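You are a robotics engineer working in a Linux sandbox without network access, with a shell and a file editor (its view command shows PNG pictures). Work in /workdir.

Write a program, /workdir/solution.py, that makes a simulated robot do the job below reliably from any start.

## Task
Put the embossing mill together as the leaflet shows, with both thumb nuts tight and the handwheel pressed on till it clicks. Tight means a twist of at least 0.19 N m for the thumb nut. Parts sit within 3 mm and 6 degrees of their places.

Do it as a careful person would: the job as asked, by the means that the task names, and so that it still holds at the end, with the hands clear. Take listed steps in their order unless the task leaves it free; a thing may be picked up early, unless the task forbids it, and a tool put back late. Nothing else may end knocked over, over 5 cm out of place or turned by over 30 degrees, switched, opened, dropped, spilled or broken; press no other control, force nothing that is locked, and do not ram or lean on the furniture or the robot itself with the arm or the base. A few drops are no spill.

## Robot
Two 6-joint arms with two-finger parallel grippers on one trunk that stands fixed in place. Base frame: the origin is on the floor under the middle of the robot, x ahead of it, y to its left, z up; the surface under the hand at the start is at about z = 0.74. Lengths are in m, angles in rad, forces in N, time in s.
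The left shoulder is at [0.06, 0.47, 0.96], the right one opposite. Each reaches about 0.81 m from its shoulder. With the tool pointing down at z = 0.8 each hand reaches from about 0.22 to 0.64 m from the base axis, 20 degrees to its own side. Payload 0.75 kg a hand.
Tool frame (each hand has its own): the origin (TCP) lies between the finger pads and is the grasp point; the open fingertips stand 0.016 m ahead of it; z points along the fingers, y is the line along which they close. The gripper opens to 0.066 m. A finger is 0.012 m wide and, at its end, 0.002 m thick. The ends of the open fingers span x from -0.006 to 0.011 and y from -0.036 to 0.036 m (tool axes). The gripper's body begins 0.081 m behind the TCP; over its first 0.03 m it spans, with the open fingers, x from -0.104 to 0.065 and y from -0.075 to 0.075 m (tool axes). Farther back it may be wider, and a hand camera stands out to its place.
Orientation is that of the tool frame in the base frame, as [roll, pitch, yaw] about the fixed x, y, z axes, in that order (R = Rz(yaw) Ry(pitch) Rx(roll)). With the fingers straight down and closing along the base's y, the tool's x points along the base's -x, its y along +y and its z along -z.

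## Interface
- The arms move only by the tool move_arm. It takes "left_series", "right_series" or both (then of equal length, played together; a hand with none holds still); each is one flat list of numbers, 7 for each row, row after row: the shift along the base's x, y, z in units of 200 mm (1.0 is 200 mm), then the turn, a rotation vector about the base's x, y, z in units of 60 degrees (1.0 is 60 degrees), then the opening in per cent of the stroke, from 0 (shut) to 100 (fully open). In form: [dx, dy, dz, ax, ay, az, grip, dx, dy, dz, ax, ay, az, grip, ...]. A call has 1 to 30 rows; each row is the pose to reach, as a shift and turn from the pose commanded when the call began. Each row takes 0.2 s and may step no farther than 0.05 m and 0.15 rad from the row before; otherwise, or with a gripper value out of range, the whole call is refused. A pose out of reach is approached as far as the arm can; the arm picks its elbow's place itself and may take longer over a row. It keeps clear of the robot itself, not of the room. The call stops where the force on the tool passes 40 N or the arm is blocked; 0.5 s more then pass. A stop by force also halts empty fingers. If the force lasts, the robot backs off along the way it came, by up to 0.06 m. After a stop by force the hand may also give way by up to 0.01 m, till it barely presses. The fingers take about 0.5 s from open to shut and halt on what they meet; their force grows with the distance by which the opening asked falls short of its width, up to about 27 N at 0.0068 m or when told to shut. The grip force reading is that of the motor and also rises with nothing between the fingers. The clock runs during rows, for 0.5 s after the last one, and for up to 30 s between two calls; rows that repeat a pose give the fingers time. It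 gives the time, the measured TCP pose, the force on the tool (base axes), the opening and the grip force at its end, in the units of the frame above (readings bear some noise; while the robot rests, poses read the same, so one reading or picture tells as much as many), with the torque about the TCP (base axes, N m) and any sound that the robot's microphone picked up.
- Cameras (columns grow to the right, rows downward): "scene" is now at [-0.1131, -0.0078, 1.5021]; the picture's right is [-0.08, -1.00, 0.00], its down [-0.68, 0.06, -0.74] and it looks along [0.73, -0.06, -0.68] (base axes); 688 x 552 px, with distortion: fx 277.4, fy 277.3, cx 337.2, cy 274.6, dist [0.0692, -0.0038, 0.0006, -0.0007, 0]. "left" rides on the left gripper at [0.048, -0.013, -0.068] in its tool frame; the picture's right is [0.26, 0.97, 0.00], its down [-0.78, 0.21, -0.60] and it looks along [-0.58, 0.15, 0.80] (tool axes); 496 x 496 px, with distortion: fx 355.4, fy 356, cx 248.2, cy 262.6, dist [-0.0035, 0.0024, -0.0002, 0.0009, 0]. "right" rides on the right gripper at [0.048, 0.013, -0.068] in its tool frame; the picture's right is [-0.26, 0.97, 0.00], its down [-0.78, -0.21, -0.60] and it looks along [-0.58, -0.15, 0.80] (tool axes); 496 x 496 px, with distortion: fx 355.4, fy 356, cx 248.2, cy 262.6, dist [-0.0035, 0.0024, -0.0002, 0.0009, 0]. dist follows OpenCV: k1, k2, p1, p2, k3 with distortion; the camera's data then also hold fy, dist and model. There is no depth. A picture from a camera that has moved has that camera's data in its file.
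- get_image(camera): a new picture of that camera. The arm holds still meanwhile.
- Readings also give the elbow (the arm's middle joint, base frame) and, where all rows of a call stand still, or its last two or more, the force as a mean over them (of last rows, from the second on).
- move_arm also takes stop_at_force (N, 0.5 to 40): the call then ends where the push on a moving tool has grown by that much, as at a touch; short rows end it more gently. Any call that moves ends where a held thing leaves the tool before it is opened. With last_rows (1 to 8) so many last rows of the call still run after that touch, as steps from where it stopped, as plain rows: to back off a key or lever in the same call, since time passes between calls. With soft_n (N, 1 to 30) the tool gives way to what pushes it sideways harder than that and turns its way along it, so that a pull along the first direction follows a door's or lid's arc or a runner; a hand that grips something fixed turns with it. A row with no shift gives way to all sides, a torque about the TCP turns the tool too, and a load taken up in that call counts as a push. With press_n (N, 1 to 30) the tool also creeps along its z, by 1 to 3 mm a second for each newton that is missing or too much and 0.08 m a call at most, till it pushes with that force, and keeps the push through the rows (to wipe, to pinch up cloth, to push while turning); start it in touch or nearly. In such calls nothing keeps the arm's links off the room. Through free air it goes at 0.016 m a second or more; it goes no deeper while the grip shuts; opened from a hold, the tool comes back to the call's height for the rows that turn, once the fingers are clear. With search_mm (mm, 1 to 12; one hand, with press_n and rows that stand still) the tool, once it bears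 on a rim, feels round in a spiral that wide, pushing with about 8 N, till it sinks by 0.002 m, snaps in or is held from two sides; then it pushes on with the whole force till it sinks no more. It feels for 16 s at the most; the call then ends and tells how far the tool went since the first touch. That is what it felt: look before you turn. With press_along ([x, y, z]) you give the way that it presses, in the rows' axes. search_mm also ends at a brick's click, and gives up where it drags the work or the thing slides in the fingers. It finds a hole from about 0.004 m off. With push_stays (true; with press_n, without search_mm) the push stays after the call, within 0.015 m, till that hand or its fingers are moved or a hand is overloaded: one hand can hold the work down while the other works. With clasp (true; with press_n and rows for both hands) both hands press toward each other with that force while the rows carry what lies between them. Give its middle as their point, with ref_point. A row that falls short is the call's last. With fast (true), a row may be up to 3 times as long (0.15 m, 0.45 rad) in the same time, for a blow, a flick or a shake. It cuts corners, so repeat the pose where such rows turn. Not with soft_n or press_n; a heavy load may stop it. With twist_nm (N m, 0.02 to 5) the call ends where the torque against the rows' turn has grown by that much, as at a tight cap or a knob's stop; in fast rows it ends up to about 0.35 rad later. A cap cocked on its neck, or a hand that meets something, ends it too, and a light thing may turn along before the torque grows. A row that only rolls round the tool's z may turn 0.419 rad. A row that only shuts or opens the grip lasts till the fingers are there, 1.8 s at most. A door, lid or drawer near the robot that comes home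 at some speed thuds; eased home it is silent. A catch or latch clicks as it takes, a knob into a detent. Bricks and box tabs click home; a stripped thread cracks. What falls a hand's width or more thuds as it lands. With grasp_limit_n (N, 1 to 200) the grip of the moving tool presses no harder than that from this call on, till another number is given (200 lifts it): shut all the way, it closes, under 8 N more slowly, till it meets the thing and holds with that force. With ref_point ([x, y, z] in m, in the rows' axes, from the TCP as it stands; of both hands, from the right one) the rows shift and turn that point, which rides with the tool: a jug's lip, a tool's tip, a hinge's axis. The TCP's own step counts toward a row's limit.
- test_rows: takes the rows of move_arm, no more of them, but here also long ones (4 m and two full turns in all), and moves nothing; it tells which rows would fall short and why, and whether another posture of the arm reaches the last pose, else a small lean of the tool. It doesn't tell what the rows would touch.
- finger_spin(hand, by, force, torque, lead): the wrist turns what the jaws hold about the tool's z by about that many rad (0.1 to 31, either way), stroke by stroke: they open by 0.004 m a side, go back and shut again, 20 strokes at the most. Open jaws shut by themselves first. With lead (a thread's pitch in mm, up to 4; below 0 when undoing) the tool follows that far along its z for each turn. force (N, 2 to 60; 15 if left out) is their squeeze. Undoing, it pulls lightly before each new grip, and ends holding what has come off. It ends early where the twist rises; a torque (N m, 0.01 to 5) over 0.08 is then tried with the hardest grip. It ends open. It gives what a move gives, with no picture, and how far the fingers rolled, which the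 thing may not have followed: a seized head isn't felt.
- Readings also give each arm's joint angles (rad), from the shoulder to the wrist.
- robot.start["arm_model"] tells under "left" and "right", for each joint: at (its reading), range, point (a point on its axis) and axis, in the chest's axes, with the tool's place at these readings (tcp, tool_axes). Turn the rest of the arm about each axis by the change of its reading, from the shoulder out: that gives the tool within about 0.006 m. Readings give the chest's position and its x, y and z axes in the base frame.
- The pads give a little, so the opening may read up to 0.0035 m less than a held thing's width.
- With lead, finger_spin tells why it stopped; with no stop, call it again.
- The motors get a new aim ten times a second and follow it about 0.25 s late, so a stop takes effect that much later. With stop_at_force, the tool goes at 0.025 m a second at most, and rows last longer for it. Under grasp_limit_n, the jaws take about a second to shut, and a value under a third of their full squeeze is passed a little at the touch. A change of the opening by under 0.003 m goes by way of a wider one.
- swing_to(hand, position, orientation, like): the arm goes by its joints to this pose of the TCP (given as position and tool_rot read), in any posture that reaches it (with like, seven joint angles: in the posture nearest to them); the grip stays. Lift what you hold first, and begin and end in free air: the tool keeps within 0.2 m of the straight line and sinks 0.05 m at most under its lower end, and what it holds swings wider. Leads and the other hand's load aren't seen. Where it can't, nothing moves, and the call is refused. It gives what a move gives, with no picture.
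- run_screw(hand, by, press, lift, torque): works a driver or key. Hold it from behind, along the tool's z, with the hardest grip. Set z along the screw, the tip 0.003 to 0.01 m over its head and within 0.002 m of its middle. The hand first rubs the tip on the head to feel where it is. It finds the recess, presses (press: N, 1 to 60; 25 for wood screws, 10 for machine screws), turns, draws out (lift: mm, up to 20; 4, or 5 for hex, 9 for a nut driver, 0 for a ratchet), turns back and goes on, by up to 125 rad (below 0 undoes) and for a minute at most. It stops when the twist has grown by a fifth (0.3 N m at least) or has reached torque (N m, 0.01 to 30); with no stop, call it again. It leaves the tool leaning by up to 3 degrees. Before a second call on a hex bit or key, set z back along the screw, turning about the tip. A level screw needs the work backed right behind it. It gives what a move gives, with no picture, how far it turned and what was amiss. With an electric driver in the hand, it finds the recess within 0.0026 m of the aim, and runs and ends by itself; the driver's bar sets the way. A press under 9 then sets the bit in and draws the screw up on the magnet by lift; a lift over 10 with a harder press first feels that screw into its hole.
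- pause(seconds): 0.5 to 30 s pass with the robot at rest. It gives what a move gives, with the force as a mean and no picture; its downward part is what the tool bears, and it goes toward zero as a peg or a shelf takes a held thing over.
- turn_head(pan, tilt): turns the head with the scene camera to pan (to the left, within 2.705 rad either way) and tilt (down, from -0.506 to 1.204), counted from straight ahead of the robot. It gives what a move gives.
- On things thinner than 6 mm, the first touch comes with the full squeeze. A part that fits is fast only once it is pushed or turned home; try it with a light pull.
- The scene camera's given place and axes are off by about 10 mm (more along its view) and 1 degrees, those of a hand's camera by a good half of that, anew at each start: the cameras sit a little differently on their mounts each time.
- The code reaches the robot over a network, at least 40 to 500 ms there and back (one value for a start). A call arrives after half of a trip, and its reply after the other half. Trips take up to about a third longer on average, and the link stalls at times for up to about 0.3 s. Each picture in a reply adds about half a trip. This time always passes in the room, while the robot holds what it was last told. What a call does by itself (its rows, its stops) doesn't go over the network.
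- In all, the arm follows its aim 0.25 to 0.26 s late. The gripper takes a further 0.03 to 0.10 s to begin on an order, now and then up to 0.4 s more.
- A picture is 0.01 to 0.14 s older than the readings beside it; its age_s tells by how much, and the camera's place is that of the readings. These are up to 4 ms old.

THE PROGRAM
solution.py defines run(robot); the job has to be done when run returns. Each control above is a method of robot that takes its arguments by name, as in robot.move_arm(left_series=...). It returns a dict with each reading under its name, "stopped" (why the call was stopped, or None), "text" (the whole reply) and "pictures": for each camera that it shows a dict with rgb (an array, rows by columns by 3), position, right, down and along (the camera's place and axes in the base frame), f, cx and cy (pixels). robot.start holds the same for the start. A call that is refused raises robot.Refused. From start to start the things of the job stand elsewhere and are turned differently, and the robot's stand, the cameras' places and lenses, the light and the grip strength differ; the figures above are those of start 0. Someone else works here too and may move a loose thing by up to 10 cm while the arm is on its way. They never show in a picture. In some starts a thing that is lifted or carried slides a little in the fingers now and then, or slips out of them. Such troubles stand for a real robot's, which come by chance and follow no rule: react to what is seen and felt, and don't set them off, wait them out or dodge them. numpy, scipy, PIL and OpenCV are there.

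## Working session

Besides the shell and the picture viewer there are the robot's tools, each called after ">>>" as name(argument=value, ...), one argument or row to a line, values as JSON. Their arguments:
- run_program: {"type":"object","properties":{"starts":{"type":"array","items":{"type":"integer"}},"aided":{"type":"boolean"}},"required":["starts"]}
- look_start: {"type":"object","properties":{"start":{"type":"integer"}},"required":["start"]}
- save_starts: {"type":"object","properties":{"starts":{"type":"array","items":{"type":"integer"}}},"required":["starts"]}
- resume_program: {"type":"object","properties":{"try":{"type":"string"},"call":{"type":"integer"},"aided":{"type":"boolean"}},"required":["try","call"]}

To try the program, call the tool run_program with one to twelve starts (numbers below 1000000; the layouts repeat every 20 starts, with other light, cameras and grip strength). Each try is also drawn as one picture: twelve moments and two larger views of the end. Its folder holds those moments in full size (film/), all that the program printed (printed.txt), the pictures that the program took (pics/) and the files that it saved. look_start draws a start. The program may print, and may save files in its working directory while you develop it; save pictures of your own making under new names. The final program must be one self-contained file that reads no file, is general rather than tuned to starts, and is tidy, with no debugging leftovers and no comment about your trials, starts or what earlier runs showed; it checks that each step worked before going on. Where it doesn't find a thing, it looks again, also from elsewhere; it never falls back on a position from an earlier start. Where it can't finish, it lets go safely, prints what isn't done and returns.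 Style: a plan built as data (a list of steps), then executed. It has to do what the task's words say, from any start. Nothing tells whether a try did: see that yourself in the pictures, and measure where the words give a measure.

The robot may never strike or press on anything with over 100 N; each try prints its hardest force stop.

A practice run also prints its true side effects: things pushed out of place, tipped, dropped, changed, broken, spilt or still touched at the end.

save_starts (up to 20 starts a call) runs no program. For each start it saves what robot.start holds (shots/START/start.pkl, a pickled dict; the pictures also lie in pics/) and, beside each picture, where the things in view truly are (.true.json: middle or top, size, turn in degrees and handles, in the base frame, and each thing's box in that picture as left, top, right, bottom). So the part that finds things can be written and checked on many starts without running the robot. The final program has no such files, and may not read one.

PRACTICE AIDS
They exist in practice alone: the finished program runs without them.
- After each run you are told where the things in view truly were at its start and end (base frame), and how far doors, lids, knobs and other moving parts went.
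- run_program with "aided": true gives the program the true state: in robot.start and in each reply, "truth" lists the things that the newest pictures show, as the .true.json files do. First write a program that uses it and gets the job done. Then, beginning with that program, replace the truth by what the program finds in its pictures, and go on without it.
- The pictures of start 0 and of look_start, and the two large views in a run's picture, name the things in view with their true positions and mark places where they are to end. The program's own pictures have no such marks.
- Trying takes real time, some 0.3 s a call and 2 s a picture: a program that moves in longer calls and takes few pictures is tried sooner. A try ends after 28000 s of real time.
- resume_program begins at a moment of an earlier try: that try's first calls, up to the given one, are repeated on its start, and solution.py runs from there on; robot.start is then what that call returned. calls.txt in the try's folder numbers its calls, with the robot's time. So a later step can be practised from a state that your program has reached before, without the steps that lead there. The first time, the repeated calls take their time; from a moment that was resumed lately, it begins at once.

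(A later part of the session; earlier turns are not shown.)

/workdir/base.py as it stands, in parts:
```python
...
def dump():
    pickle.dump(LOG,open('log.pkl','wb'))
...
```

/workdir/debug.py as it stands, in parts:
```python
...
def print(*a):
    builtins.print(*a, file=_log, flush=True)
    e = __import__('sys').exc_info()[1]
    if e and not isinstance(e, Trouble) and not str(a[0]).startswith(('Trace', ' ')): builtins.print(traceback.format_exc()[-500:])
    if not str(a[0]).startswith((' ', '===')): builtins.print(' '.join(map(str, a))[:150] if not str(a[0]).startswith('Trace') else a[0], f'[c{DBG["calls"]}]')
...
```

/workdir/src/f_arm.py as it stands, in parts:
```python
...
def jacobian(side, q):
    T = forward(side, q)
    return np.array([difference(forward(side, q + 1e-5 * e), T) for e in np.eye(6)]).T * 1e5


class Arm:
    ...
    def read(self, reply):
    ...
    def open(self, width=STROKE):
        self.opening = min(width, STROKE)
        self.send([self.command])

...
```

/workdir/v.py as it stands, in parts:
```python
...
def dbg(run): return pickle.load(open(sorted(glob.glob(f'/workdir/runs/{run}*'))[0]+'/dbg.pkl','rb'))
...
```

```bash
cd /workdir; cat mk.py; echo ------; cat debug.py; echo ------; cat v.py; echo ------; cat ed.py; echo -----; cat lg.sh; echo -----; cat dev.py; echo ----; cat t9.py; ls runs; nproc; free -g
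```

```text
# usage: mk.py final | mk.py [steps like 0-9,12] [run first] [exp.py]
import sys,glob,pickle,zlib,base64
src=''.join(open(f).read() for f in sorted(glob.glob('/workdir/src/*.py')))
a=sys.argv[1:]
if a[:1]!=['final']:
    exp=a.pop() if a and a[-1].endswith('.py') else None
    todo=[i for r in (a[0] if a else '0-99').split(',') for i in range(int(r.split('-')[0]),int(r.split('-')[-1])+1)]; saved=None
    if len(a)>1:
        d=glob.glob(f'/workdir/runs/{a[1]}*')[0]; s=pickle.load(open(d+'/dbg.pkl','rb'))['states'][int(a[2])]
        saved=base64.b64encode(zlib.compress(pickle.dumps(s))).decode(); print('resume',d,'call',s['calls'])
    if exp: src+=open('/workdir/'+exp).read()+f'\nPLAN[{todo[-1]}].actions=(experiment,)\n'
    src+=open('/workdir/debug.py').read()+f'\nRESUME={(todo,saved)!r}\n'
compile(src,'s','exec'); open('/workdir/solution.py','w').write(src)
------


# ======== development appendix
import pickle, time, traceback, base64, zlib
np.set_printoptions(precision=2, suppress=True, linewidth=200)
KINDS = [FRAME, RUBBER_ROLLER, BRASS_ROLLER, BEARING, BLOCK, BAR, NUT, FEED_TABLE, WHEEL]
DBG = dict(log=[], calls=0, pics=[], fits=[], states={}, t0=time.time())
import builtins
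_log = open('log.txt', 'w')
def print(*a):
    builtins.print(*a, file=_log, flush=True)
    e = __import__('sys').exc_info()[1]
    if e and not isinstance(e, Trouble) and not str(a[0]).startswith(('Trace', ' ')): builtins.print(traceback.format_exc()[-500:])
    if not str(a[0]).startswith((' ', '===')): builtins.print(' '.join(map(str, a))[:150] if not str(a[0]).startswith('Trace') else a[0], f'[c{DBG["calls"]}]')
def _name(shape): return next((k.name for k in KINDS if k.shape is shape), 'fingers' if FINGER in shape.stuff else 'mill frame')
def _deg(t): return t * np.r_[1, 1, 1, [57.3] * 3]
class Spy:
    def __init__(s, r): s._r = r; s.start = r.start; s.Refused = r.Refused
    def __getattr__(s, name):
        def f(**kw):
            out = getattr(s._r, name)(**kw); DBG['calls'] += 1
            extra = [l for l in out['text'].split('\n') if not l.startswith(('t:', 'left_', 'right_', 'chest', 'head', 'left j', 'right j'))]
            extra = [l for l in extra if not l.startswith('stop')]
            if name != 'get_image' and (extra or out.get('stopped')): print('   reply', name, extra, out.get('stopped'))
            return out
        return f
_picture = Arm.picture
def picture(self):
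    p = _picture(self); p.number = len(DBG['pics'])
    DBG['pics'].append(dict(side=self.side, camera=p.camera, tool=self.tool, width=self.width, white=self.white, call=DBG['calls'], joints=self.joints,
        data=dict(f=p.focal[0], fy=p.focal[1], cx=p.centre[0], cy=p.centre[1], dist=p.dist), png=cv2.imencode('.png', p.rgb)[1]))
    print(f'  P{p.number} {self.side} call {DBG["calls"]} tool {self.tool[:3,3]} w {self.width:.1f}')
    return p
Arm.picture = picture
_fit = fit
def fit(picture, shape, prior, cov, others=(), keep=5):
    f = _fit(picture, shape, prior, cov, others, keep)
    DBG['fits'].append(dict(pic=picture.number, name=_name(shape), prior=prior, cov=cov, others=[(_name(s), T) for s, T in others], pose=f.pose, score=f.score))
    if traceback.extract_stack()[-2].name not in ('find', 'right_way_round'):
        print(f'    fit {_name(shape)} {f.score:.2f} e{f.evidence:.0f} d{_deg(difference(f.pose, prior))} sd{_deg(np.sqrt(np.diag(f.cov)))}')
    return f
_follow = Arm.follow
def follow(self, path, stride=28.0, free=True):
    _follow(self, path, stride, free)
    print(f'      mv{"" if free else " contact"} {self.side[0]} c{DBG["calls"]} err {_deg(difference(self.tool, self.at(path[-1])))} F {self.reply[self.side + "_contact_force"]} w {self.width:.1f}')
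Arm.follow = follow
def wrap(cls, name, after):
    old = getattr(cls, name)
    def f(self, *a, **k):
        r = old(self, *a, **k); after(self, *a); return r
    setattr(cls, name, f)
wrap(Insertion, 'look', lambda s: print(f'   => along {s.offset:.2f} ({s.misfit[0].max():.1f}) aside {s.misfit[1]:.2f} off {_deg(difference(inv(s.frame) @ s.arm.tool @ s.arm.hold, s.seat))}'))
wrap(Arm, 'answered', lambda s, *a: DBG['log'].append((DBG['calls'], s.side, s.joints, s.command, s.reply[s.side + '_contact_force'], s.reply[s.side + '_wrist_torque'], s.held and s.held.kind.name)))
wrap(Arm, 'push', lambda s, v: print(f'      push {v} c{DBG["calls"]} tool {s.tool[:3,3]} F {s.reply[s.side + "_contact_force"]}'))
wrap(Bench, 'adjust', lambda s: print('   offsets', s.arms[0].offsets * 1000, s.arms[1].offsets * 1000, s.stands[-1]))
wrap(Bench, 'survey', lambda s, *a: print('   loose', [(t.kind.name, *np.round(t.middle).astype(int).tolist(), round(heading(t.pose))) for t in s.loose]))
wrap(Bench, 'calibrate_camera', lambda s, arm: print('   mount', _deg(difference(arm.mount, MOUNTS[arm.side])), arm.white))
wrap(Arm, 'shut', lambda s, *a: print('   shut', s.width, s.reply[s.side + '_grasp_force']))
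wrap(Arm, 'roll', lambda s, *a: print(f'      roll c{DBG["calls"]} q6 {s.joints[5]:.3f} twist {s.twist:.2f} F {s.reply[s.side + "_contact_force"]} w {s.width:.1f} t {s.reply["t"]}'))
_inspect = Insertion.inspect
def inspect(s):
    r = _inspect(s); print(f'   inspect {s.left_at:.1f} ({r:.1f}) score {DBG["fits"][-1]["score"]:.2f} frame {s.frame[:2,3]} {heading(s.frame):.1f}'); return r
Insertion.inspect = inspect
_pick = pick
def pick(bench, thing, choice):
    print(f' pick {thing.kind.name} at {thing.middle} by {choice.arm.side} cost {choice.cost:.1f} grip {choice.grip[:3,3]} leans {[round(angle(T[:3,2],-EZ)) for T in choice.tools]}')
    return _pick(bench, thing, choice)
def _state(b):
    arms = [{k: v for k, v in a.__dict__.items() if k not in ('robot', 'reply', 'held')} for a in b.arms]
    rest = {k: v for k, v in b.__dict__.items() if k not in ('robot', 'arms', 'busy', 'frame', 'loose', 'seats', 'sightings', 'built', 'insertion')}
    return dict(arms=arms, busy=[b.arms.index(a) for a in b.busy], frame=b.frame and b.frame.pose, loose=[(KINDS.index(t.kind), t.pose) for t in b.loose],
                seats=[(KINDS.index(k), T) for k, T in b.seats], sightings=[(b.arms.index(s[0]),) + s[1:] for s in b.sightings], rest=rest)
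_run, _init = run, Bench.__init__
def run(robot):
    todo, saved = RESUME
    def init(b, r):
        _init(b, r)
        if saved:
            s = pickle.loads(zlib.decompress(base64.b64decode(saved))); DBG['calls'] = s['calls']
            for a, d in zip(b.arms, s['arms']): a.__dict__.update(d)
            b.busy = [b.arms[i] for i in s['busy']]; b.frame = Thing(FRAME, s['frame']); b.loose = [Thing(KINDS[k], T) for k, T in s['loose']]
            [b.add(KINDS[k], T) for k, T in s['seats']]; b.sightings = [(b.arms[x[0]],) + x[1:] for x in s['sightings']]; b.__dict__.update(s['rest'])
    Bench.__init__ = init
    globals()['ATTEMPTS'] = ATTEMPTS if len(todo) > 6 else 2
    old = carry_out
    def wrapped_step(b, step):
        i = next(k for k, s in enumerate(PLAN) if s is step)
        if i not in DBG['states']: DBG['states'][i] = pickle.loads(pickle.dumps(dict(_state(b), calls=DBG['calls'])))
        if i not in todo: return True
        print(f'=== step {i} {step.title}: call {DBG["calls"]}, t {b.arms[0].reply["t"]}, {time.time() - DBG["t0"]:.0f} s real, {time.process_time():.0f} s cpu')
        ok = old(b, step)
        if ok: DBG['states'][i + 1] = pickle.loads(pickle.dumps(dict(_state(b), calls=DBG['calls'])))
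        return ok
    globals()['carry_out'] = wrapped_step
    try:
        _run(Spy(robot))
    except Exception:
        print('Trace' + traceback.format_exc()[-900:])
    pickle.dump(DBG, open('dbg.pkl', 'wb'))
    print(f'END {DBG["calls"]} calls, {len(DBG["pics"])} pictures, {time.time() - DBG["t0"]:.0f} s real, {time.process_time():.0f} s cpu')
------
# viewer: python3 v.py RUN pic[:half] ...   (draws last fits of each kind)
from dev import *
KINDS=[FRAME, RUBBER_ROLLER, BRASS_ROLLER, BEARING, BLOCK, BAR, NUT, FEED_TABLE, WHEEL]
BY={k.name:k for k in KINDS}
def dbg(run): return pickle.load(open(sorted(glob.glob(f'/workdir/runs/{run}*'))[0]+'/dbg.pkl','rb'))
def pic(D,n):
    p=D['pics'][n]; data=dict(p['data'],rgb=cv2.imdecode(p['png'],1))
    P=Picture(data,p['camera'],[(finger_shape(round(p['width'],1),0.8),p['tool'])],p['white']); P.number=n
    return P
def draw(D,n,half=248,size=496,c=None,dots=True):
    P=pic(D,n); pts=[]; txt=f'P{n}'
    best={}
    for f in D['fits']:
        if f['pic']==n and f['name'] in BY and f['score']>best.get(f['name'],dict(score=-1))['score']: best[f['name']]=f
    for name,f in best.items():
        e=Edges(P,BY[name].shape,f['pose'],[(BY[k].shape,T) for k,T in f['others'] if k in BY])
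        if len(e.points) and dots: pts.append((P.project(apply(f['pose'],e.points)),(0,255,255) if name==FRAME.name else (255,0,255)))
        txt+=f' {name.split()[-1]} {f["score"]:.2f}'
    if c is None and half<248: c=P.project(apply(D['pics'][n]['tool'],(3,0,20)))
    return zoom(P.rgb,c,half,size,0.7,pts,txt)
if __name__=='__main__':
    D=dbg(sys.argv[1]); ims=[]
    for a in sys.argv[2:]:
        dots=not a.endswith('n'); a=a.rstrip('n').split(':')
        ims.append(draw(D,int(a[0]),int(a[1]) if len(a)>1 else 248,496 if len(sys.argv)>4 else 700,dots=dots))
    mont(ims,min(3,len(ims)) if len(ims)!=4 else 2)
def restore(s):
    class R: start=pickle.load(open('/workdir/shots/0/start.pkl','rb'))
    b=Bench(R)
    for a, d in zip(b.arms, s['arms']): a.__dict__.update(d)
    b.busy = [b.arms[i] for i in s['busy']]; b.frame = Thing(FRAME, s['frame']); b.loose = [Thing(KINDS[k], T) for k, T in s['loose']]
    [b.add(KINDS[k], T) for k, T in s['seats']]; b.sightings = [(b.arms[x[0]],) + x[1:] for x in s['sightings']]; b.__dict__.update(s['rest'])
    return b
------
def sub(f,a,b,n=1):
    f=path(f); s=open(f).read(); assert s.count(a)>=1,(f,a); open(f,'w').write(s.replace(a,b) if n==0 else s.replace(a,b,n))
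def between(f,a,b,new):
    f=path(f); s=open(f).read(); i=s.index(a); j=s.index(b,i) if b else len(s); open(f,'w').write(s[:i]+new+s[j:])
def path(f):
    import glob
    return glob.glob(f'/workdir/src/{f}_*.py')[0] if len(f)==1 else '/workdir/'+f
-----
#!/bin/bash
# lg.sh RUN [from-regex] : compact log
f=$(ls -d runs/$1* | head -1)/log.txt
grep -vE '^      mv|^    fit|^  P[0-9]|offsets|^      push|^      roll' $f | cut -c1-${2:-170}
-----
import pickle,json,glob,sys,time
def load_src(*names):
    for f in sorted(glob.glob('/workdir/src/*.py')):
        if not names or f.split('/')[-1][0] in names: exec(compile(open(f).read(),f,'exec'),globals())
load_src()
np.set_printoptions(precision=2,suppress=True,linewidth=170)
def logs(run): return pickle.load(open(glob.glob(f'/workdir/runs/{run}*')[0]+'/log.pkl','rb'))
def mont(ims,cols=3,size=None,out='/workdir/pics/m.png'):
    if size: ims=[cv2.resize(i,(size,size),interpolation=cv2.INTER_CUBIC if size>i.shape[0] else cv2.INTER_AREA) for i in ims]
    ims=list(ims)
    while len(ims)%cols: ims.append(ims[0]*0)
    cv2.imwrite(out,np.vstack([np.hstack(ims[i:i+cols]) for i in range(0,len(ims),cols)]))
def zoom(rgb,c=None,half=248,size=600,gamma=0.7,pts=(),text=''):
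    c=np.array([247.5,247.5] if c is None else c); k=size/(2*half)
    M=np.array([[k,0,size/2-k*c[0]],[0,k,size/2-k*c[1]]])
    im=cv2.warpAffine(np.ascontiguousarray(rgb[:,:,::-1]),M,(size,size),flags=cv2.INTER_CUBIC)
    im=(255*(im/255.)**gamma).astype(np.uint8)
    for P,col in pts:
        for p in np.array(P).reshape(-1,2):
            q=M[:,:2]@p+M[:,2]
            if np.isfinite(q).all() and abs(q).max()<5000: cv2.circle(im,(int(q[0]*16),int(q[1]*16)),14,col,-1,cv2.LINE_AA,4)
    if text: cv2.putText(im,text,(5,18),0,0.55,(0,0,255),2)
    return im
----
from v import *
# ground truth for pre-pick pictures: hold seen after the pick, put back at the shut pose
def cases(kind, runs):
    for run in runs:
        D=dbg(run); L=open(glob.glob(f'runs/{run}*')[0]+'/log.txt').read().split('\n')
        import re
        for i,l in enumerate(L):
            if l.startswith(f' pick {kind.name}'):
                ps=[];shut=None
                for m in L[i+1:i+40]:
                    if m.startswith(' pick') or not m.startswith(' '): break
                    if m.startswith('  P'): ps.append(int(m.split()[0][1:]))
                    if m.startswith('      mv') and shut is None: last=int(m.split()[2][1:]) if 'contact' not in m else None
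                    if m.startswith('   shut'): shut=last+1
                    if len(ps)==3: break
                if len(ps)<3 or shut is None: continue
                fs=[f for f in D['fits'] if f['pic']==ps[2] and f['name']==kind.name]
                if not fs: continue
                f=max(fs,key=lambda f:f['score']); p=D['pics'][ps[2]]; q=next(x[2] for x in D['log'] if x[0]==shut)
                st=max((s for s in D['states'].values() if s['calls']<=shut),key=lambda s:s['calls']); off=st['arms'][p['side']=='left']['offsets']
                truth=forward(p['side'],q+off)@inv(p['tool'])@f['pose']
                for n in ps[:2]:
                    g=[g for g in D['fits'] if g['pic']==n and g['name']==kind.name][0]
                    yield run,n,pic(D,n),g,truth
RUNS=[f'030_start{s}' for s in range(6,14)]
if __name__=='__main__':
  for run,n,P,g,truth in list(cases(BAR,RUNS))[::2]+list(cases(BAR,RUNS[5:7]))[1::2]:
    T=g['pose']; mid=apply(T,BAR.middle); ray=(mid-P.eye)/(mid[2]-P.eye[2]); out=[]
    dz=apply(truth,BAR.middle)[2]-mid[2]
    for k in (-2,0,1,2,3,4,5,6,8):
        U=shift(*k*ray)@T; f=fit(P,BAR.shape,U,carried(spread((1,1,0.05),(0.3,0.3,1)),mid,U[:3,3]),keep=3); out.append(f'{f.score:.2f}')
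    print(run[4:],n,f'true dz {dz:4.1f}',' '.join(out))
002_start1
003_start0
004_start0
005_start0
006_start0
007_start0
007_start1
007_start2
008_start0
009_start0
010_start0
011_start0
012_start0
013_start0
014_start0
015_start0
016_start0
017_start0
018_start0
019_start0
019_start3
020_start0
021_start0
022_start0
023_start0
024_start0
025_start0
026_start0
027_start0
028_start0
029_start1
029_start2
029_start4
029_start5
030_start10
030_start11
030_start12
030_start13
030_start6
030_start7
030_start8
030_start9
2
               total        used        free      shared  buff/cache   available
Mem:               3           0           3           0           0           3
Swap:              0           0           0
```

```bash
cd /workdir; for s in 6 7 8 9 10 11 12 13; do echo "== $s"; cat runs/030_start$s/printed.txt | cut -c1-200 | head -20; done; grep -n "left the tool" runs/030_start7/log.txt runs/030_start13/log.txt | cut -c1-220
```

```text
== 6
slide the frame within reach of both hands: the right arm was stopped: stopped in row 22 (right hand): the held thing left the tool; the commanded pos [c53]
feed table by the studs: the feed table does not go in [c872]
The mill is put together. [c1068]
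END 1068 calls, 173 pictures, 1775 s real, 138 s cpu [c1068]
== 7
thumb nut far from the handwheel: the right arm was stopped: stopped in row 1 (right hand): the held thing left the tool; the commanded pose is now th [c541]
thumb nut by the handwheel: the right arm was stopped: stopped in row 7 (right hand): the held thing left the tool; the commanded pose is now the meas [c653]
thumb nut by the handwheel: the thumb nut could not be picked up [c905]
thumb nut by the handwheel: the thumb nut could not be picked up [c1099]
thumb nut by the handwheel: the thumb nut could not be picked up [c1318]
thumb nut by the handwheel: the thumb nut could not be picked up [c1507]
Not done: thumb nut by the handwheel; feed table by the studs; feed table by the dowels; handwheel [c1511]
END 1511 calls, 454 pictures, 2815 s real, 188 s cpu [c1511]
== 8
thumb nut far from the handwheel: the right arm was stopped: stopped in row 15 (right hand): the held thing left the tool; the commanded pose is now t [c594]
thumb nut far from the handwheel: the right arm was stopped: stopped in row 5 (right hand): the held thing left the tool; the commanded pose is now th [c622]
thumb nut far from the handwheel: the right arm was stopped: stopped in row 3 (right hand): the held thing left the tool; the commanded pose is now th [c689]
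The mill is put together. [c1053]
END 1053 calls, 166 pictures, 1675 s real, 130 s cpu [c1053]
== 9
thumb nut far from the handwheel: the right arm was stopped: stopped in row 15 (right hand): the held thing left the tool; the commanded pose is now t [c523]
thumb nut far from the handwheel: the right arm was stopped: stopped in row 15 (right hand): the held thing left the tool; the commanded pose is now t [c572]
thumb nut far from the handwheel: the right arm was stopped: stopped in row 3 (right hand): the held thing left the tool; the commanded pose is now th [c616]
thumb nut by the handwheel: the thumb nut does not go in [c772]
The mill is put together. [c1029]
END 1029 calls, 176 pictures, 1753 s real, 128 s cpu [c1029]
== 10
thumb nut far from the handwheel: the right arm was stopped: stopped in row 12 (right hand): the held thing left the tool; the commanded pose is now t [c548]
thumb nut far from the handwheel: the right arm was stopped: stopped in row 8 (right hand): the held thing left the tool; the commanded pose is now th [c586]
thumb nut by the handwheel: the right arm was stopped: stopped in row 14 (right hand): the held thing left the tool; the commanded pose is now the mea [c745]
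The mill is put together. [c1005]
END 1005 calls, 167 pictures, 1761 s real, 137 s cpu [c1005]
== 11
clamp bar by the handwheel: the clamp bar has slid too far in the fingers [c484]
clamp bar by the handwheel: there is no room to set the clamp bar down [c489]
clamp bar by the handwheel: there is no room to set the clamp bar down [c494]
clamp bar by the handwheel: there is no room to set the clamp bar down [c499]
clamp bar by the handwheel: there is no room to set the clamp bar down [c504]
Not done: clamp bar by the handwheel; thumb nut far from the handwheel; thumb nut by the handwheel; feed table by the studs; feed table by the dowels; [c508]
END 508 calls, 101 pictures, 899 s real, 91 s cpu [c508]
== 12
clamp bar far from the handwheel: the right arm cannot reach that far [c400]
clamp bar by the handwheel: the clamp bar has slid too far in the fingers [c443]
clamp bar by the handwheel: the right hand bears on something [c470]
clamp bar by the handwheel: the clamp bar has slid too far in the fingers [c514]
clamp bar by the handwheel: the right hand bears on something [c536]
thumb nut far from the handwheel: the right arm was stopped: stopped in row 8 (right hand): the held thing left the tool; the commanded pose is now th [c695]
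The mill is put together. [c1057]
END 1057 calls, 176 pictures, 1673 s real, 131 s cpu [c1057]
== 13
slide the frame within reach of both hands: the right arm was stopped: stopped in row 6 (right hand): the held thing left the tool; the commanded pose [c57]
bearing by the handwheel: the right arm was stopped: stopped in row 7 (right hand): the held thing left the tool; the commanded pose is now the measur [c192]
thumb nut far from the handwheel: the right arm was stopped: stopped in row 2 (right hand): the held thing left the tool; the commanded pose is now th [c621]
thumb nut far from the handwheel: the right arm was stopped: stopped in row 3 (right hand): the held thing left the tool; the commanded pose is now th [c639]
thumb nut far from the handwheel: the right arm was stopped: stopped in row 3 (right hand): the held thing left the tool; the commanded pose is now th [c656]
thumb nut far from the handwheel: the right arm was stopped: stopped in row 1 (right hand): the held thing left the tool; the commanded pose is now th [c676]
The mill is put together. [c1082]
END 1082 calls, 176 pictures, 1754 s real, 131 s cpu [c1082]
runs/030_start7/log.txt:731:   reply move_arm [] stopped in row 1 (right hand): the held thing left the tool; the commanded pose is now the measured one
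runs/030_start7/log.txt:732:thumb nut far from the handwheel: the right arm was stopped: stopped in row 1 (right hand): the held thing left the tool; the commanded pose is now the measured one
runs/030_start7/log.txt:856:   reply move_arm [] stopped in row 7 (right hand): the held thing left the tool; the commanded pose is now the measured one
runs/030_start7/log.txt:857:thumb nut by the handwheel: the right arm was stopped: stopped in row 7 (right hand): the held thing left the tool; the commanded pose is now the measured one
runs/030_start13/log.txt:69:   reply move_arm [] stopped in row 6 (right hand): the held thing left the tool; the commanded pose is now the measured one
runs/030_start13/log.txt:70:slide the frame within reach of both hands: the right arm was stopped: stopped in row 6 (right hand): the held thing left the tool; the commanded pose is now the measured one
runs/030_start13/log.txt:246:   reply move_arm [] stopped in row 7 (right hand): the held thing left the tool; the commanded pose is now the measured one
runs/030_start13/log.txt:247:bearing by the handwheel: the right arm was stopped: stopped in row 7 (right hand): the held thing left the tool; the commanded pose is now the measured one
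runs/030_start13/log.txt:816:   reply move_arm [] stopped in row 2 (right hand): the held thing left the tool; the commanded pose is now the measured one
runs/030_start13/log.txt:817:thumb nut far from the handwheel: the right arm was stopped: stopped in row 2 (right hand): the held thing left the tool; the commanded pose is now the measured one
runs/030_start13/log.txt:836:   reply move_arm [] stopped in row 3 (right hand): the held thing left the tool; the commanded pose is now the measured one
runs/030_start13/log.txt:837:thumb nut far from the handwheel: the right arm was stopped: stopped in row 3 (right hand): the held thing left the tool; the commanded pose is now the measured one
runs/030_start13/log.txt:856:   reply move_arm [] stopped in row 3 (right hand): the held thing left the tool; the commanded pose is now the measured one
runs/030_start13/log.txt:857:thumb nut far from the handwheel: the right arm was stopped: stopped in row 3 (right hand): the held thing left the tool; the commanded pose is now the measured one
runs/030_start13/log.txt:879:   reply move_arm [] stopped in row 1 (right hand): the held thing left the tool; the commanded pose is now the measured one
runs/030_start13/log.txt:880:thumb nut far from the handwheel: the right arm was stopped: stopped in row 1 (right hand): the held thing left the tool; the commanded pose is now the measured one
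```

```bash
cd /workdir; sed -n 835,862p runs/030_start7/log.txt | cut -c1-200; echo; sed -n 225,262p runs/030_start13/log.txt | cut -c1-200; echo; grep -n "=>" runs/030_start11/log.txt | tail -5 | cut -c1-200; tail -90 runs/030_start11/log.txt | head -60 | cut -c1-200
```

```text
    fit thumb nut 0.85 e42 d[ 0.99  0.31 -0.35 -0.21  0.14 -0.02] sd[0.61 0.24 0.44 0.81 0.71 1.18]
      mv r c631 err [ 7.34  9.76  5.18  0.94 -1.11 -0.7 ] F [1.0, 1.2, 1.2] w 22.0
      mv r c632 err [ 0.57  0.58  1.21  0.48 -0.11  0.11] F [0.5, 1.7, 1.1] w 22.0
      mv contact r c633 err [-0.82 -1.69  4.76 -0.49  0.15 -0.11] F [-6.3, -6.3, 14.4] w 22.0
      mv r c636 err [-0.95 -1.99  0.88 -0.38  0.37  0.02] F [0.3, -0.6, -3.6] w 35.2
 pick thumb nut at [ 329.13 -231.82  747.56] by right cost 1.4 grip [ 0.  0. 21.] leans [1, 0]
      mv r c639 err [ 1.49 -0.2  -0.75 -0.11 -0.21  0.06] F [1.2, 0.4, 2.8] w 66.1
  P114 right call 640 tool [ 330.81 -231.39  820.3 ] w 66.1
    fit thumb nut 0.77 e57 d[ 0.32 -0.09 -0.88 -0.12  0.12 -0.03] sd[0.29 0.28 0.92 0.66 0.66 4.8 ]
      mv r c641 err [ 0.54  0.26  1.04  0.04 -0.13  0.09] F [0.3, 0.3, 2.0] w 66.1
  P115 right call 642 tool [ 330.18 -231.23  785.22] w 66.1
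    fit thumb nut 0.78 e57 d[ 0.05 -0.04  0.92 -0.1   0.12 -0.01] sd[0.24 0.22 0.53 0.63 0.63 1.8 ]
      mv r c644 err [-1.02 -0.58 -0.65 -0.19  0.14 -0.1 ] F [-0.4, -0.2, 2.1] w 31.9
      mv r c645 err [-0.88 -0.4   0.75 -0.16  0.18  0.05] F [0.3, 1.2, 1.1] w 31.9
      mv r c646 err [ 0.22  0.74 -0.21  0.37 -0.33  0.04] F [0.4, 0.7, 1.3] w 31.9
      mv r c647 err [-0.97 -1.08 -0.04 -0.2   0.24  0.12] F [-1.9, -3.0, 0.7] w 31.9
      mv r c648 err [-0.96 -0.4   0.76 -0.13 -0.08 -0.05] F [-1.8, -1.3, 1.9] w 31.9
      mv r c649 err [0.46 0.87 0.57 0.33 0.07 0.14] F [-0.6, -0.1, 3.1] w 31.9
      mv r c650 err [-0.08 -0.59 -0.93 -0.06 -0.17 -0.34] F [-0.8, -0.5, 1.4] w 31.9
   shut 22.2 32.6
      mv r c652 err [-1.56 -0.89  0.39 -0.16  0.35  0.14] F [-0.1, -0.3, -5.6] w 22.2
   reply move_arm [] stopped in row 7 (right hand): the held thing left the tool; the commanded pose is now the measured one
thumb nut by the handwheel: the right arm was stopped: stopped in row 7 (right hand): the held thing left the tool; the commanded pose is now the measured one
      mv contact r c655 err [-2.33 -1.59 -1.68 -0.07  0.22  0.05] F [0.1, -0.7, -2.9] w 8.2
      mv r c658 err [-1.81 -0.61 -3.16 -0.51  0.06 -0.07] F [-2.5, -4.2, -2.5] w 66.1
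  P116 right call 659 tool [ 253.06  -82.04 1027.07] w 66.1
    fit mill frame 0.57 e132 d[-1.8  -1.34 -0.72 -0.32  0.3  -0.18] sd[0.24 0.24 0.64 0.3  0.25 0.16]
   offsets [-23.25 -12.14  18.04  62.82  13.43 -48.88] [ 21.02 -17.31  27.58 -47.76  13.88  14.1 ] [322.52 -12.34 -68.81]

    fit bronze bearing 0.62 e45 d[ 0.37 -0.04  0.34 -0.11 -0.41 -0.08] sd[0.59 0.19 0.81 0.46 0.87 0.4 ]
   => along -0.01 (0.1) aside 0.47 off [-0.29 -0.01 -0.01 -0.07 -0.41  0.05]
      mv r c176 err [-1.86  0.91 -2.3  -0.14  0.03 -0.08] F [1.1, 2.1, -2.1] w 26.9
  P38 right call 178 tool [276.22  34.54 864.41] w 65.7
    fit mill frame 0.59 e88 d[ 0.45  0.41 -0.35  0.39 -0.57 -0.05] sd[0.29 0.19 0.47 0.13 0.15 0.14]
    fit bronze bearing 0.68 e58 d[-0.25 -0.05  0.29  0.09  0.07 -0.47] sd[0.38 0.19 0.9  0.51 0.8  0.45]
   inspect 0.3 (0.3) score 0.68 frame [313.78 -11.3 ] -68.2
=== step 4 bearing by the handwheel: call 178, t 327.1, 331 s real, 42 s cpu
 pick bronze bearing at [ 504.66 -220.24  760.31] by right cost 0.5 grip [  0.  -14.7  34. ] leans [0, 0]
      mv r c181 err [ 1.57  2.02  5.09  0.13 -0.16  0.01] F [0.2, 0.5, 0.9] w 65.7
  P39 right call 182 tool [ 521.05 -218.    845.88] w 65.7
    fit bronze bearing 0.59 e70 d[-1.9   0.25 -0.03 -0.12 -0.13 -0.17] sd[0.3  0.21 1.04 0.46 0.49 0.48]
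      mv r c183 err [-0.96 -1.13  1.11  0.26 -0.07  0.15] F [1.3, 1.4, 1.9] w 65.7
  P40 right call 184 tool [ 516.43 -220.84  805.91] w 65.7
    fit bronze bearing 0.67 e87 d[-0.16 -0.28  0.34  0.07 -0.04 -0.2 ] sd[0.27 0.13 0.52 0.35 0.46 0.34]
      mv r c186 err [-0.36  0.49 -0.28 -0.08 -0.24 -0.28] F [-3.1, -2.4, 1.2] w 28.7
      mv r c187 err [ 0.64 -0.34  1.31  0.03 -0.14  0.37] F [-2.4, -1.9, 2.1] w 28.7
      mv r c188 err [ 0.37 -0.32 -1.11 -0.1   0.02 -0.2 ] F [1.2, 0.8, 1.4] w 28.7
      mv r c189 err [-1.    0.41 -0.05 -0.15  0.28  0.12] F [-2.6, -2.4, -1.3] w 28.7
   shut 19.599999999999998 32.5
      mv r c191 err [-1.29 -0.69 -6.06 -0.34  0.62 -0.  ] F [0.7, -0.4, -4.0] w 19.6
   reply move_arm [] stopped in row 7 (right hand): the held thing left the tool; the commanded pose is now the measured one
bearing by the handwheel: the right arm was stopped: stopped in row 7 (right hand): the held thing left the tool; the commanded pose is now the measured one
      mv contact r c194 err [-1.09 -0.7  -5.21 -0.21  0.57 -0.06] F [0.0, 0.0, -2.4] w 8.0
      mv r c197 err [ 0.88 -0.75  4.58  0.87 -0.36 -0.08] F [3.0, 5.3, 0.6] w 65.9
  P41 right call 198 tool [ 246.45 -100.97 1021.56] w 65.9
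    fit mill frame 0.59 e229 d[-0.81 -0.45 -0.41 -0.19 -0.06  0.02] sd[0.24 0.24 0.54 0.17 0.16 0.13]
   offsets [  6.14  -2.69   8.61   4.8  -60.75  35.23] [  0.53   1.64   8.85  35.46 -14.31  15.65] [312.18 -11.03 -68.18]
      mv r c199 err [ 0.02  0.35  5.45  0.31 -0.47  0.09] F [0.1, 0.4, 2.8] w 65.9
  P42 right call 200 tool [ 425.93 -226.25  967.45] w 65.9
   loose [('pressure block', 507, -393, 757, 91), ('pressure block', 506, -335, 759, 90), ('clamp bar', 592, -279, 754, -89), ('clamp bar', 591, -224, 755, -89), ('thumb nut', 678, -288, 752, 0), ('th
 pick bronze bearing at [ 517.27 -214.54  761.81] by right cost 0.5 grip [  0.  -14.7  34. ] leans [0, 0]
      mv r c202 err [-1.77 -1.18 -0.28  0.01 -0.03  0.4 ] F [1.1, 0.3, 1.0] w 65.9
  P43 right call 203 tool [ 530.19 -216.26  842.03] w 65.9
    fit bronze bearing 0.67 e85 d[ 0.81 -0.46 -1.37 -0.14 -0.12  0.16] sd[0.33 0.19 0.95 0.42 0.5  0.45]
      mv r c204 err [ 0.27 -0.31 -0.88 -0.17  0.44 -0.44] F [-0.9, -0.1, 1.3] w 65.9
  P44 right call 205 tool [ 532.91 -215.59  804.09] w 65.9
    fit bronze bearing 0.67 e88 d[-0.32 -0.04  0.29  0.18  0.05 -0.2 ] sd[0.25 0.13 0.51 0.36 0.46 0.34]

618:   => along 26.02 (26.9) aside 0.98 off [-0.13 -0.99 26.02 -1.81  0.06 -0.15]
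629:   => along 24.50 (24.8) aside 1.54 off [-1.36 -0.46 24.5  -0.56  0.2   0.28]
640:   => along 25.36 (25.4) aside 0.66 off [-0.57  0.15 25.36  0.15 -0.03  0.15]
659:   => along 14.71 (19.9) aside 3.23 off [-2.2   2.5  14.79 11.19  1.36  0.43]
665:   => along 31.45 (32.6) aside 1.99 off [-1.18  1.56 31.46  2.5   0.15  0.63]
    fit clamp bar 0.61 e35 d[-0.5  -0.05  0.97 -0.63  1.04 -0.47] sd[0.34 0.14 0.54 0.98 0.78 0.31]
   => along 38.25 (38.4) aside 3.80 off [-3.13  1.55 38.25  0.32 -0.01 -0.75]
      mv r c447 err [-1.24  0.63  2.36  0.11 -0.05  0.11] F [-1.3, -0.7, 0.8] w 15.0
      mv r c448 err [ 0.89  0.78  1.06  0.23 -0.15  0.07] F [0.5, 0.3, 2.0] w 15.0
      mv r c449 err [-0.45 -1.26 -1.97 -0.38  0.26  0.02] F [-2.1, -2.7, -0.1] w 15.0
      mv r c450 err [ 0.74  0.18  0.29 -0.04 -0.08 -0.15] F [-1.0, -1.7, -1.7] w 15.0
      mv r c451 err [ 0.64  0.18  0.28  0.04 -0.12  0.19] F [3.4, 5.1, -1.0] w 15.0
      mv r c452 err [ 0.36  0.18  0.27  0.09 -0.02 -0.37] F [2.3, 4.1, -2.5] w 15.0
  P92 right call 453 tool [366.77 -61.78 873.77] w 15.0
    fit mill frame 0.61 e68 d[ 0.2   0.35 -0.58  0.04  0.28 -0.07] sd[0.4  0.26 0.71 0.18 0.23 0.19]
    fit clamp bar 0.61 e35 d[-0.01 -0.01 -0.01 -0.05 -0.13  0.07] sd[0.22 0.13 0.38 0.98 0.63 0.3 ]
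    fit clamp bar 0.66 e41 d[-0.75 -0.26  1.46 -0.91  1.69  0.14] sd[0.29 0.14 0.49 1.04 0.66 0.29]
   => along 26.02 (26.9) aside 0.98 off [-0.13 -0.99 26.02 -1.81  0.06 -0.15]
      mv r c454 err [-0.55 -1.06 -3.2   0.06  0.19  0.14] F [4.2, 3.9, -1.7] w 15.0
      mv r c455 err [-0.12  0.24 -0.47 -0.2   0.13 -0.02] F [-0.2, -0.3, -3.1] w 15.0
      mv r c456 err [-0.51 -0.18 -1.12  0.06  0.06  0.07] F [4.3, 7.3, -1.7] w 15.0
      mv r c457 err [-0.48 -0.21 -0.95 -0.09  0.17  0.06] F [2.2, 4.5, -2.6] w 15.0
      mv r c458 err [ 0.35 -0.83 -0.75 -0.4  -0.11 -0.  ] F [2.5, 3.5, -2.5] w 15.0
      mv r c459 err [-1.29  0.65  0.65  0.04  0.16  0.37] F [4.5, 4.9, -1.6] w 15.0
  P93 right call 460 tool [366.06 -60.86 872.34] w 15.0
    fit mill frame 0.59 e65 d[-0.57 -0.51 -0.56 -0.05  0.25  0.1 ] sd[0.42 0.26 0.74 0.19 0.23 0.2 ]
    fit clamp bar 0.67 e42 d[-0.07  0.02  0.11  0.18  0.15  0.05] sd[0.22 0.13 0.35 0.9  0.6  0.28]
    fit clamp bar 0.68 e42 d[-0.15  0.01  0.25  0.08  0.23  0.04] sd[0.29 0.14 0.48 0.98 0.64 0.29]
   => along 24.50 (24.8) aside 1.54 off [-1.36 -0.46 24.5  -0.56  0.2   0.28]
      mv r c461 err [ 0.87  0.16  1.01  0.01 -0.23 -0.39] F [4.1, 4.7, -1.6] w 15.0
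      mv r c462 err [-2.2   0.9   0.54  0.33  0.01  0.21] F [0.9, 1.3, -2.3] w 15.0
      mv r c463 err [ 0.54 -0.55  0.58  0.03 -0.02  0.12] F [0.7, -0.5, 0.3] w 15.0
      mv r c464 err [ 0.94 -0.1   0.64  0.12 -0.11  0.07] F [-1.6, -3.7, -0.8] w 15.0
      mv r c465 err [ 0.41 -1.09  0.31 -0.29 -0.04  0.07] F [-2.1, -3.4, -0.2] w 15.0
      mv r c466 err [-0.17  0.63  0.97 -0.1  -0.13  0.16] F [-2.1, -3.0, 0.1] w 15.0
  P94 right call 467 tool [366.86 -61.21 872.95] w 15.0
    fit mill frame 0.61 e71 d[-0.27 -0.03 -0.78 -0.04  0.25  0.09] sd[0.4  0.26 0.72 0.18 0.23 0.19]
    fit clamp bar 0.67 e41 d[-0.03 -0.    0.06  0.07  0.06  0.05] sd[0.22 0.13 0.35 0.9  0.59 0.28]
    fit clamp bar 0.67 e41 d[-0.07 -0.01  0.14 -0.03  0.08  0.03] sd[0.29 0.14 0.47 0.98 0.63 0.29]
   => along 25.36 (25.4) aside 0.66 off [-0.57  0.15 25.36  0.15 -0.03  0.15]
      mv contact r c468 err [ 1.77  3.27  4.1   0.7  -0.46  0.08] F [-2.3, -3.8, 1.5] w 15.0
      push [-1.49 -1.5  -1.79] c469 tool [368.79 -58.44 866.79] F [1.7, 2.2, 6.7]
      push [-1.51 -1.5  -1.78] c470 tool [368.18 -58.84 865.37] F [2.5, 5.1, 6.9]
      push [-1.03 -1.5  -1.79] c471 tool [366.77 -60.77 863.38] F [2.9, 5.6, 7.8]
      push [ 0.11 -0.99 -1.8 ] c472 tool [366.78 -60.87 863.27] F [2.2, 3.4, 9.9]
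      push [ 0.15 -1.5  -1.8 ] c473 tool [366.13 -61.01 863.18] F [3.3, 6.7, 9.8]
      push [ 1.07 -1.5  -1.8 ] c474 tool [366.05 -61.24 863.06] F [2.7, 5.8, 10.6]
      mv contact r c475 err [ 2.23  4.42 18.28  1.65 -1.16  0.05] F [-7.2, -7.0, 16.7] w 14.9
      push [-1.51 -1.5  -1.79] c476 tool [369.53 -56.85 862.93] F [-4.9, -5.1, 16.3]
      push [-1.51 -1.5  -1.78] c477 tool [369.63 -56.73 862.12] F [-1.6, -2.0, 15.8]
      push [-1.51 -1.5  -1.79] c478 tool [369.82 -56.42 859.22] F [2.3, 2.6, 13.8]
      push [-1.51 -1.5  -1.79] c479 tool [369.52 -57.17 856.94] F [3.8, 5.1, 15.0]
      push [-1.51 -1.5  -1.79] c480 tool [367.77 -58.4  856.62] F [3.3, 5.4, 14.7]
      push [-1.51 -1.5  -1.79] c481 tool [367.49 -58.55 856.42] F [3.4, 5.5, 16.2]
  P95 right call 482 tool [367.49 -58.55 856.42] w 14.2
    fit mill frame 0.57 e51 d[ 0.06  0.39 -0.73  0.07  0.24 -0.09] sd[0.5  0.29 0.76 0.21 0.25 0.25]
    fit clamp bar 0.38 e10 d[ 0.82  0.07  0.48 -0.17  0.56  0.97] sd[0.29 0.25 0.51 1.   0.94 0.65]
    fit clamp bar 0.61 e32 d[ 0.22 -0.46  6.11  4.47 -6.64  0.06] sd[0.28 0.16 0.45 0.91 0.8  0.41]
   => along 14.71 (19.9) aside 3.23 off [-2.2   2.5  14.79 11.19  1.36  0.43]
      mv contact r c483 err [ 0.57  1.78  2.06  0.54 -0.59  0.31] F [-4.2, -5.1, -0.5] w 14.0
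  P96 right call 484 tool [368.1  -59.24 871.93] w 14.0
    fit mill frame 0.56 e57 d[-0.3   0.01 -0.77 -0.    0.25  0.03] sd[0.32 0.23 0.6  0.19 0.21 0.17]
    fit clamp bar 0.59 e30 d[ 0.02 -0.01  0.08  0.11 -0.1  -0.09] sd[0.17 0.14 0.41 0.82 0.74 0.33]
    fit clamp bar 0.68 e39 d[ 0.02  0.12  0.47  0.83 -1.45  0.33] sd[0.21 0.12 0.45 0.9  0.79 0.32]
   => along 31.45 (32.6) aside 1.99 off [-1.18  1.56 31.46  2.5   0.15  0.63]
```

```bash
cd /workdir; cat > t10.py <<'EOF'
from v import *
for run in ['030_start6','030_start9','030_start11','030_start12']:
  D=dbg(run)
  for side in ('right','left'):
    L=[x for x in D['log'] if x[1]==side]
    q=np.array([x[2] for x in L]); c=np.array([x[3] for x in L]); W=np.array([np.r_[x[4],x[5]] for x in L])
    tau=np.array([-(jacobian(side,a)*np.r_[[1e-3]*3,1,1,1][:,None]).T@w for a,w in zip(q,W)])
    lead=c-q
    near=np.nonzero((np.abs(np.diff(q,axis=0))[:,:5].max(1)<0.03)&(np.diff([x[0] for x in L])==1))[0]
    dt=tau[near+1]-tau[near]; dl=lead[near+1]-lead[near]
    K=(dt*dl).sum(0)/(dl*dl).sum(0)
    res=(dt-K*dl)
    print(run,side,len(near),'K',K,'resid mrad',1000*1.48*np.median(np.abs(res),0)/K/1.41,'sd dlead',1000*dl.std(0))
EOF
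python3 t10.py
```

```text
030_start6 right 361 K [64.6  53.03 57.88 24.79 64.49  5.33] resid mrad [ 4.38 12.06 13.67  4.38  7.65  5.21] sd dlead [5.06 5.93 6.08 2.95 5.32 5.86]
030_start6 left 209 K [ 34.66  66.72 142.92  13.24  70.62   0.57] resid mrad [ 9.4  12.32  5.59  7.82  6.96 45.87] sd dlead [1.83 6.89 6.25 2.93 4.91 3.53]
030_start9 right 417 K [ 63.02  71.38 111.33   5.22  54.8    4.95] resid mrad [ 4.33  9.12  7.1  19.75  7.66  5.55] sd dlead [4.71 6.16 5.77 2.77 5.3  5.93]
030_start9 left 99 K [ 66.97  56.61 131.76  22.15  19.26   2.64] resid mrad [ 3.98 13.4   5.98  5.69 25.26  8.98] sd dlead [3.05 8.38 7.06 3.06 5.71 4.  ]
030_start11 right 152 K [ 77.86  55.75 126.55  33.89  50.4   -0.06] resid mrad [   3.85   10.09    5.26    3.1     7.3  -551.49] sd dlead [6.52 7.36 6.08 3.75 4.63 3.6 ]
030_start11 left 63 K [ 13.67  18.7  129.9    1.61  22.89   1.17] resid mrad [27.37 46.28  7.89 89.69 28.09 17.04] sd dlead [1.73 7.89 7.78 3.32 4.92 3.39]
030_start12 right 436 K [37.36 91.25 56.12  8.42 55.36  4.73] resid mrad [ 7.67  7.12 14.46 13.3   7.99  5.53] sd dlead [2.58 7.64 7.   2.5  5.81 5.93]
030_start12 left 94 K [72.07 59.51 81.66 35.84 66.41  0.85] resid mrad [ 4.29 13.38 13.43  4.    8.97 36.19] sd dlead [7.93 9.14 6.67 4.07 5.27 3.38]
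```

```bash
cd /workdir; cat > t10.py <<'EOF'
from v import *
np.set_printoptions(precision=1,suppress=True,linewidth=200,floatmode='fixed',sign=' ')
D=dbg('030_start11')
L=[x for x in D['log'] if x[1]=='right' and 444<x[0]<476]
pq=None
for x in L:
    q,c,w=x[2],x[3],np.r_[x[4],x[5]]
    tau=-(jacobian('right',q)*np.r_[[1e-3]*3,1,1,1][:,None]).T@w
    f=lambda v:' '.join(f'{a:6.1f}' for a in v)
    print(x[0],'dq',f(1000*(q-pq) if pq is not None else q*0),'| lead',f(1000*(c-q)),'| tau',' '.join(f'{a:5.2f}' for a in tau)); pq=q
EOF
python3 t10.py
```

```text
445 dq    0.0    0.0    0.0   -0.0    0.0    0.0 | lead    1.0  -11.5   -0.3   -1.0   -4.5    3.9 | tau  0.21  0.49  0.52 -0.01  0.13 -0.05
447 dq   -3.4    6.7   30.2    4.3  -34.3  -19.0 | lead   -2.7   -7.8   -1.3    3.3   -6.8   -2.2 | tau -0.37  0.23 -0.23 -0.05 -0.31  0.06
448 dq   -3.2    1.7    1.0   -0.1   -9.1   -2.0 | lead   -1.9   -8.6    0.7   -1.9   -4.7    0.1 | tau  0.17  0.92  0.62  0.03 -0.01 -0.05
449 dq   -0.2    4.6    2.6   -0.1    6.1    0.0 | lead    2.6  -12.6   -0.3   -1.6   -4.0    4.7 | tau -0.02 -0.25 -0.97 -0.09 -0.58 -0.02
450 dq    0.5    0.5   -7.7   -1.9    2.2    4.0 | lead    2.7  -26.6   -4.3    0.3   -6.0    1.5 | tau  0.10 -0.95 -1.02 -0.01 -0.33  0.01
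451 dq    0.1   -0.3    0.1    0.0    0.2   -5.0 | lead    3.0  -32.6    5.4    3.8   -3.3   -0.8 | tau -0.23  0.05  1.61  0.06  1.25  0.05
452 dq   -0.4   -0.3    0.4    1.9    0.4    8.0 | lead    3.2  -34.5    5.9    3.4   -3.2   -1.1 | tau -0.36 -0.74  0.82 -0.05  1.04  0.03
454 dq    1.4   -1.2   20.7   -7.2  -28.5   -1.0 | lead    4.8  -35.4   -4.2   -4.9    1.7    4.0 | tau  0.53 -0.52  1.07  0.20  0.92 -0.01
455 dq    2.7   -0.5   -6.7   -5.4    4.4    7.0 | lead    4.1  -38.0   -7.8   -4.5   -3.6    3.0 | tau  0.01 -1.51 -0.93 -0.08 -0.02 -0.01
456 dq   -0.1   -3.4    8.0   -0.1   -8.0    0.0 | lead    4.1  -36.4   -3.6   -6.1    1.1    4.5 | tau -0.46 -0.23  1.99 -0.14  1.55 -0.03
457 dq   -0.1   -1.0    1.1   -0.0   -1.1    0.0 | lead    4.3  -38.2   -4.4   -7.8    0.4    6.2 | tau -0.48 -0.85  0.79 -0.18  0.99 -0.02
458 dq    1.1    0.1   -0.8   -8.3    1.4    5.0 | lead    3.9  -39.1   -2.5   -1.1   -3.2    2.9 | tau -0.09 -0.81  0.67 -0.06  0.90  0.01
459 dq    1.6   -3.3    0.7    7.9   -0.9   -7.0 | lead    2.3  -36.6   -2.4    0.1   -5.4    3.5 | tau  0.35 -0.37  1.43  0.18  1.16  0.00
461 dq   -0.4   -1.3    1.0  -10.1   -3.2   14.0 | lead    0.7  -37.2   -0.5   -0.3   -6.0    0.5 | tau  0.26 -0.34  1.36  0.05  1.14 -0.03
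462 dq    4.1   -5.9   12.1    4.4  -10.1   -5.0 | lead    1.4  -32.2   -9.0    0.7    1.5   -3.7 | tau -0.05 -0.93 -0.10  0.03  0.37  0.02
463 dq   -5.3   -0.6    0.8   -2.1   -3.2   -4.0 | lead   -0.8  -16.7  -10.2   -4.6    1.7    0.6 | tau  0.45  0.02 -0.04  0.12 -0.13 -0.00
464 dq   -0.1    0.0   -0.1   -0.0   -3.1    0.0 | lead    4.6  -11.4  -10.1   -4.3    3.5    4.8 | tau  0.48 -0.63 -1.34  0.07 -0.69 -0.01
465 dq    1.0    0.8   -0.4   -3.7    6.3    2.0 | lead    5.0  -12.3   -8.5   -0.6    1.4    5.2 | tau  0.22 -0.31 -1.16 -0.07 -0.66 -0.05
466 dq    3.0    1.0   -3.9   -0.3    0.5    2.0 | lead    2.7  -12.6   -9.5    3.3   -7.0    4.7 | tau  0.05 -0.40 -1.24  0.04 -0.86  0.03
468 dq   -0.8   10.9    2.6    1.8  -25.9    1.0 | lead   -1.7   -9.9    0.1    2.2   -3.7    5.9 | tau  0.19  0.56 -0.73  0.12 -0.65  0.03
469 dq    0.1    0.1    1.4   -0.0   -2.5    6.0 | lead   -1.0  -14.4   12.9    1.5  -10.9    1.9 | tau  0.05  3.67  2.85  0.22  0.67 -0.01
470 dq    0.3   -4.0   12.8    0.1  -15.0    0.0 | lead   -0.6  -14.8   14.2    0.6   -5.5    3.8 | tau -0.59  4.10  3.87  0.07  1.32  0.05
471 dq   -0.0   -3.8   13.8   -0.0   -8.2    0.0 | lead   -0.5  -14.3   12.8    0.1   -6.3    4.9 | tau -0.54  4.44  4.18  0.01  1.29  0.01
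472 dq   -0.2   -1.4    3.0   -0.1   -3.8    0.0 | lead   -1.7  -12.9   16.1   -0.0   -9.1    4.2 | tau -0.13  5.17  3.98  0.13  0.77  0.01
473 dq    0.7   -4.7    9.2    0.2  -10.0    0.0 | lead   -4.5   -9.2   15.4   -0.4   -6.6    2.9 | tau -0.70  5.50  5.09 -0.03  1.52  0.00
474 dq   -0.2   -3.0    6.1   -0.1   -7.3    0.0 | lead   -7.9   -5.6   14.7   -0.1   -5.7   -0.2 | tau -0.62  5.77  4.97 -0.04  1.30 -0.04
475 dq    0.2   13.5  -24.5   -1.9    7.8   -2.0 | lead   -2.4   19.3  -10.2   -2.0   -5.7   -0.5 | tau -0.79  7.48  1.77 -0.09 -1.67  0.01
```

```bash
cd /workdir; cat > t10.py <<'EOF'
from v import *
import re
np.set_printoptions(precision=2,suppress=True,linewidth=200,floatmode='fixed',sign=' ')
rows=[]
for s in range(6,14):
    run=f'030_start{s}'; D=dbg(run)
    free=set(int(m) for m in re.findall(r'      mv [rl] c(\d+)',open(f'runs/{run}/log.txt').read()))
    for side in ('right','left'):
        L=[x for x in D['log'] if x[1]==side]
        for a,b,c in zip(L,L[1:],L[2:]):
            if b[0] in free and c[0] in free and np.abs(c[2]-b[2])[:5].max()<0.04:
                rows.append((b[2]-a[2],c[2]-b[2],c[3]-b[3],c[0]-b[0],c[2],b[3]-b[2],np.r_[c[4]]-np.r_[b[4]],side=='left'))
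prev,dq,dc,gapc,q,lead,dF,left=[np.array([r[i] for r in rows]) for i in range(8)]
prev*=1000;dq*=1000;dc*=1000
print(len(rows))
for i in range(6):
    m=(prev[:,i]*dq[:,i]>0)&(abs(prev[:,i])>3)&(abs(dq[:,i])>3)
    y=(dq-dc)[m,i]; X=np.c_[np.delete(dq-dc,i,1)[m],dc[m]]
    b=np.linalg.lstsq(X,y,rcond=None)[0]
    print(i+1,m.sum(),'sd',y.std().round(2),'->',(y-X@b).std().round(2),'dlead',np.insert(b[:5],i,0),'dc',b[5:])
pickle.dump((prev,dq,dc,gapc,q,lead,dF,left),open('small.pkl','wb'))
X=dc
for i in range(6):
    b=np.linalg.lstsq(X,dq[:,i],rcond=None)[0]; print('dq',i+1,b,(dq[:,i]-X@b).std().round(2),dq[:,i].std().round(2))
EOF
python3 t10.py
```

```text
1552
1 17 sd 2.15 -> 0.93 dlead [ 0.00  0.04 -0.01 -0.41 -0.02  0.37] dc [-0.09  0.07 -0.01 -0.04 -0.02 -0.01]
2 189 sd 5.02 -> 3.21 dlead [ 0.20  0.00 -0.44  0.01  0.08  0.03] dc [ 0.08 -0.19 -0.24 -0.00 -0.18  0.03]
3 231 sd 8.22 -> 3.57 dlead [ 0.30 -0.26  0.00 -0.07 -1.05 -0.10] dc [ 0.08 -0.16 -0.16  0.03 -0.20  0.01]
4 57 sd 4.16 -> 3.11 dlead [-0.11  0.16 -0.07  0.00 -0.01 -0.44] dc [-0.08  0.12  0.06  0.20  0.01 -0.12]
5 348 sd 6.17 -> 4.1 dlead [-0.03 -0.09 -0.64 -0.12  0.00  0.05] dc [-0.03 -0.11 -0.32 -0.00 -0.15  0.01]
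6 102 sd 5.69 -> 4.13 dlead [ 0.57  0.15 -0.05 -0.97 -0.01  0.00] dc [ 0.18  0.06 -0.00 -0.24  0.00 -0.17]
dq 1 [ 0.47  0.01 -0.00  0.03  0.00  0.03] 1.63 2.26
dq 2 [ 0.04  0.36 -0.25  0.01 -0.29  0.03] 4.16 6.91
dq 3 [ 0.02  0.01  0.61 -0.07 -0.01  0.02] 5.97 8.78
dq 4 [-0.08 -0.01 -0.00  0.62 -0.01 -0.04] 3.0 4.46
dq 5 [ 0.00 -0.12 -0.11  0.05  0.76 -0.02] 5.25 9.94
dq 6 [ 0.08 -0.00 -0.01  0.00  0.00  0.68] 3.78 5.75
```

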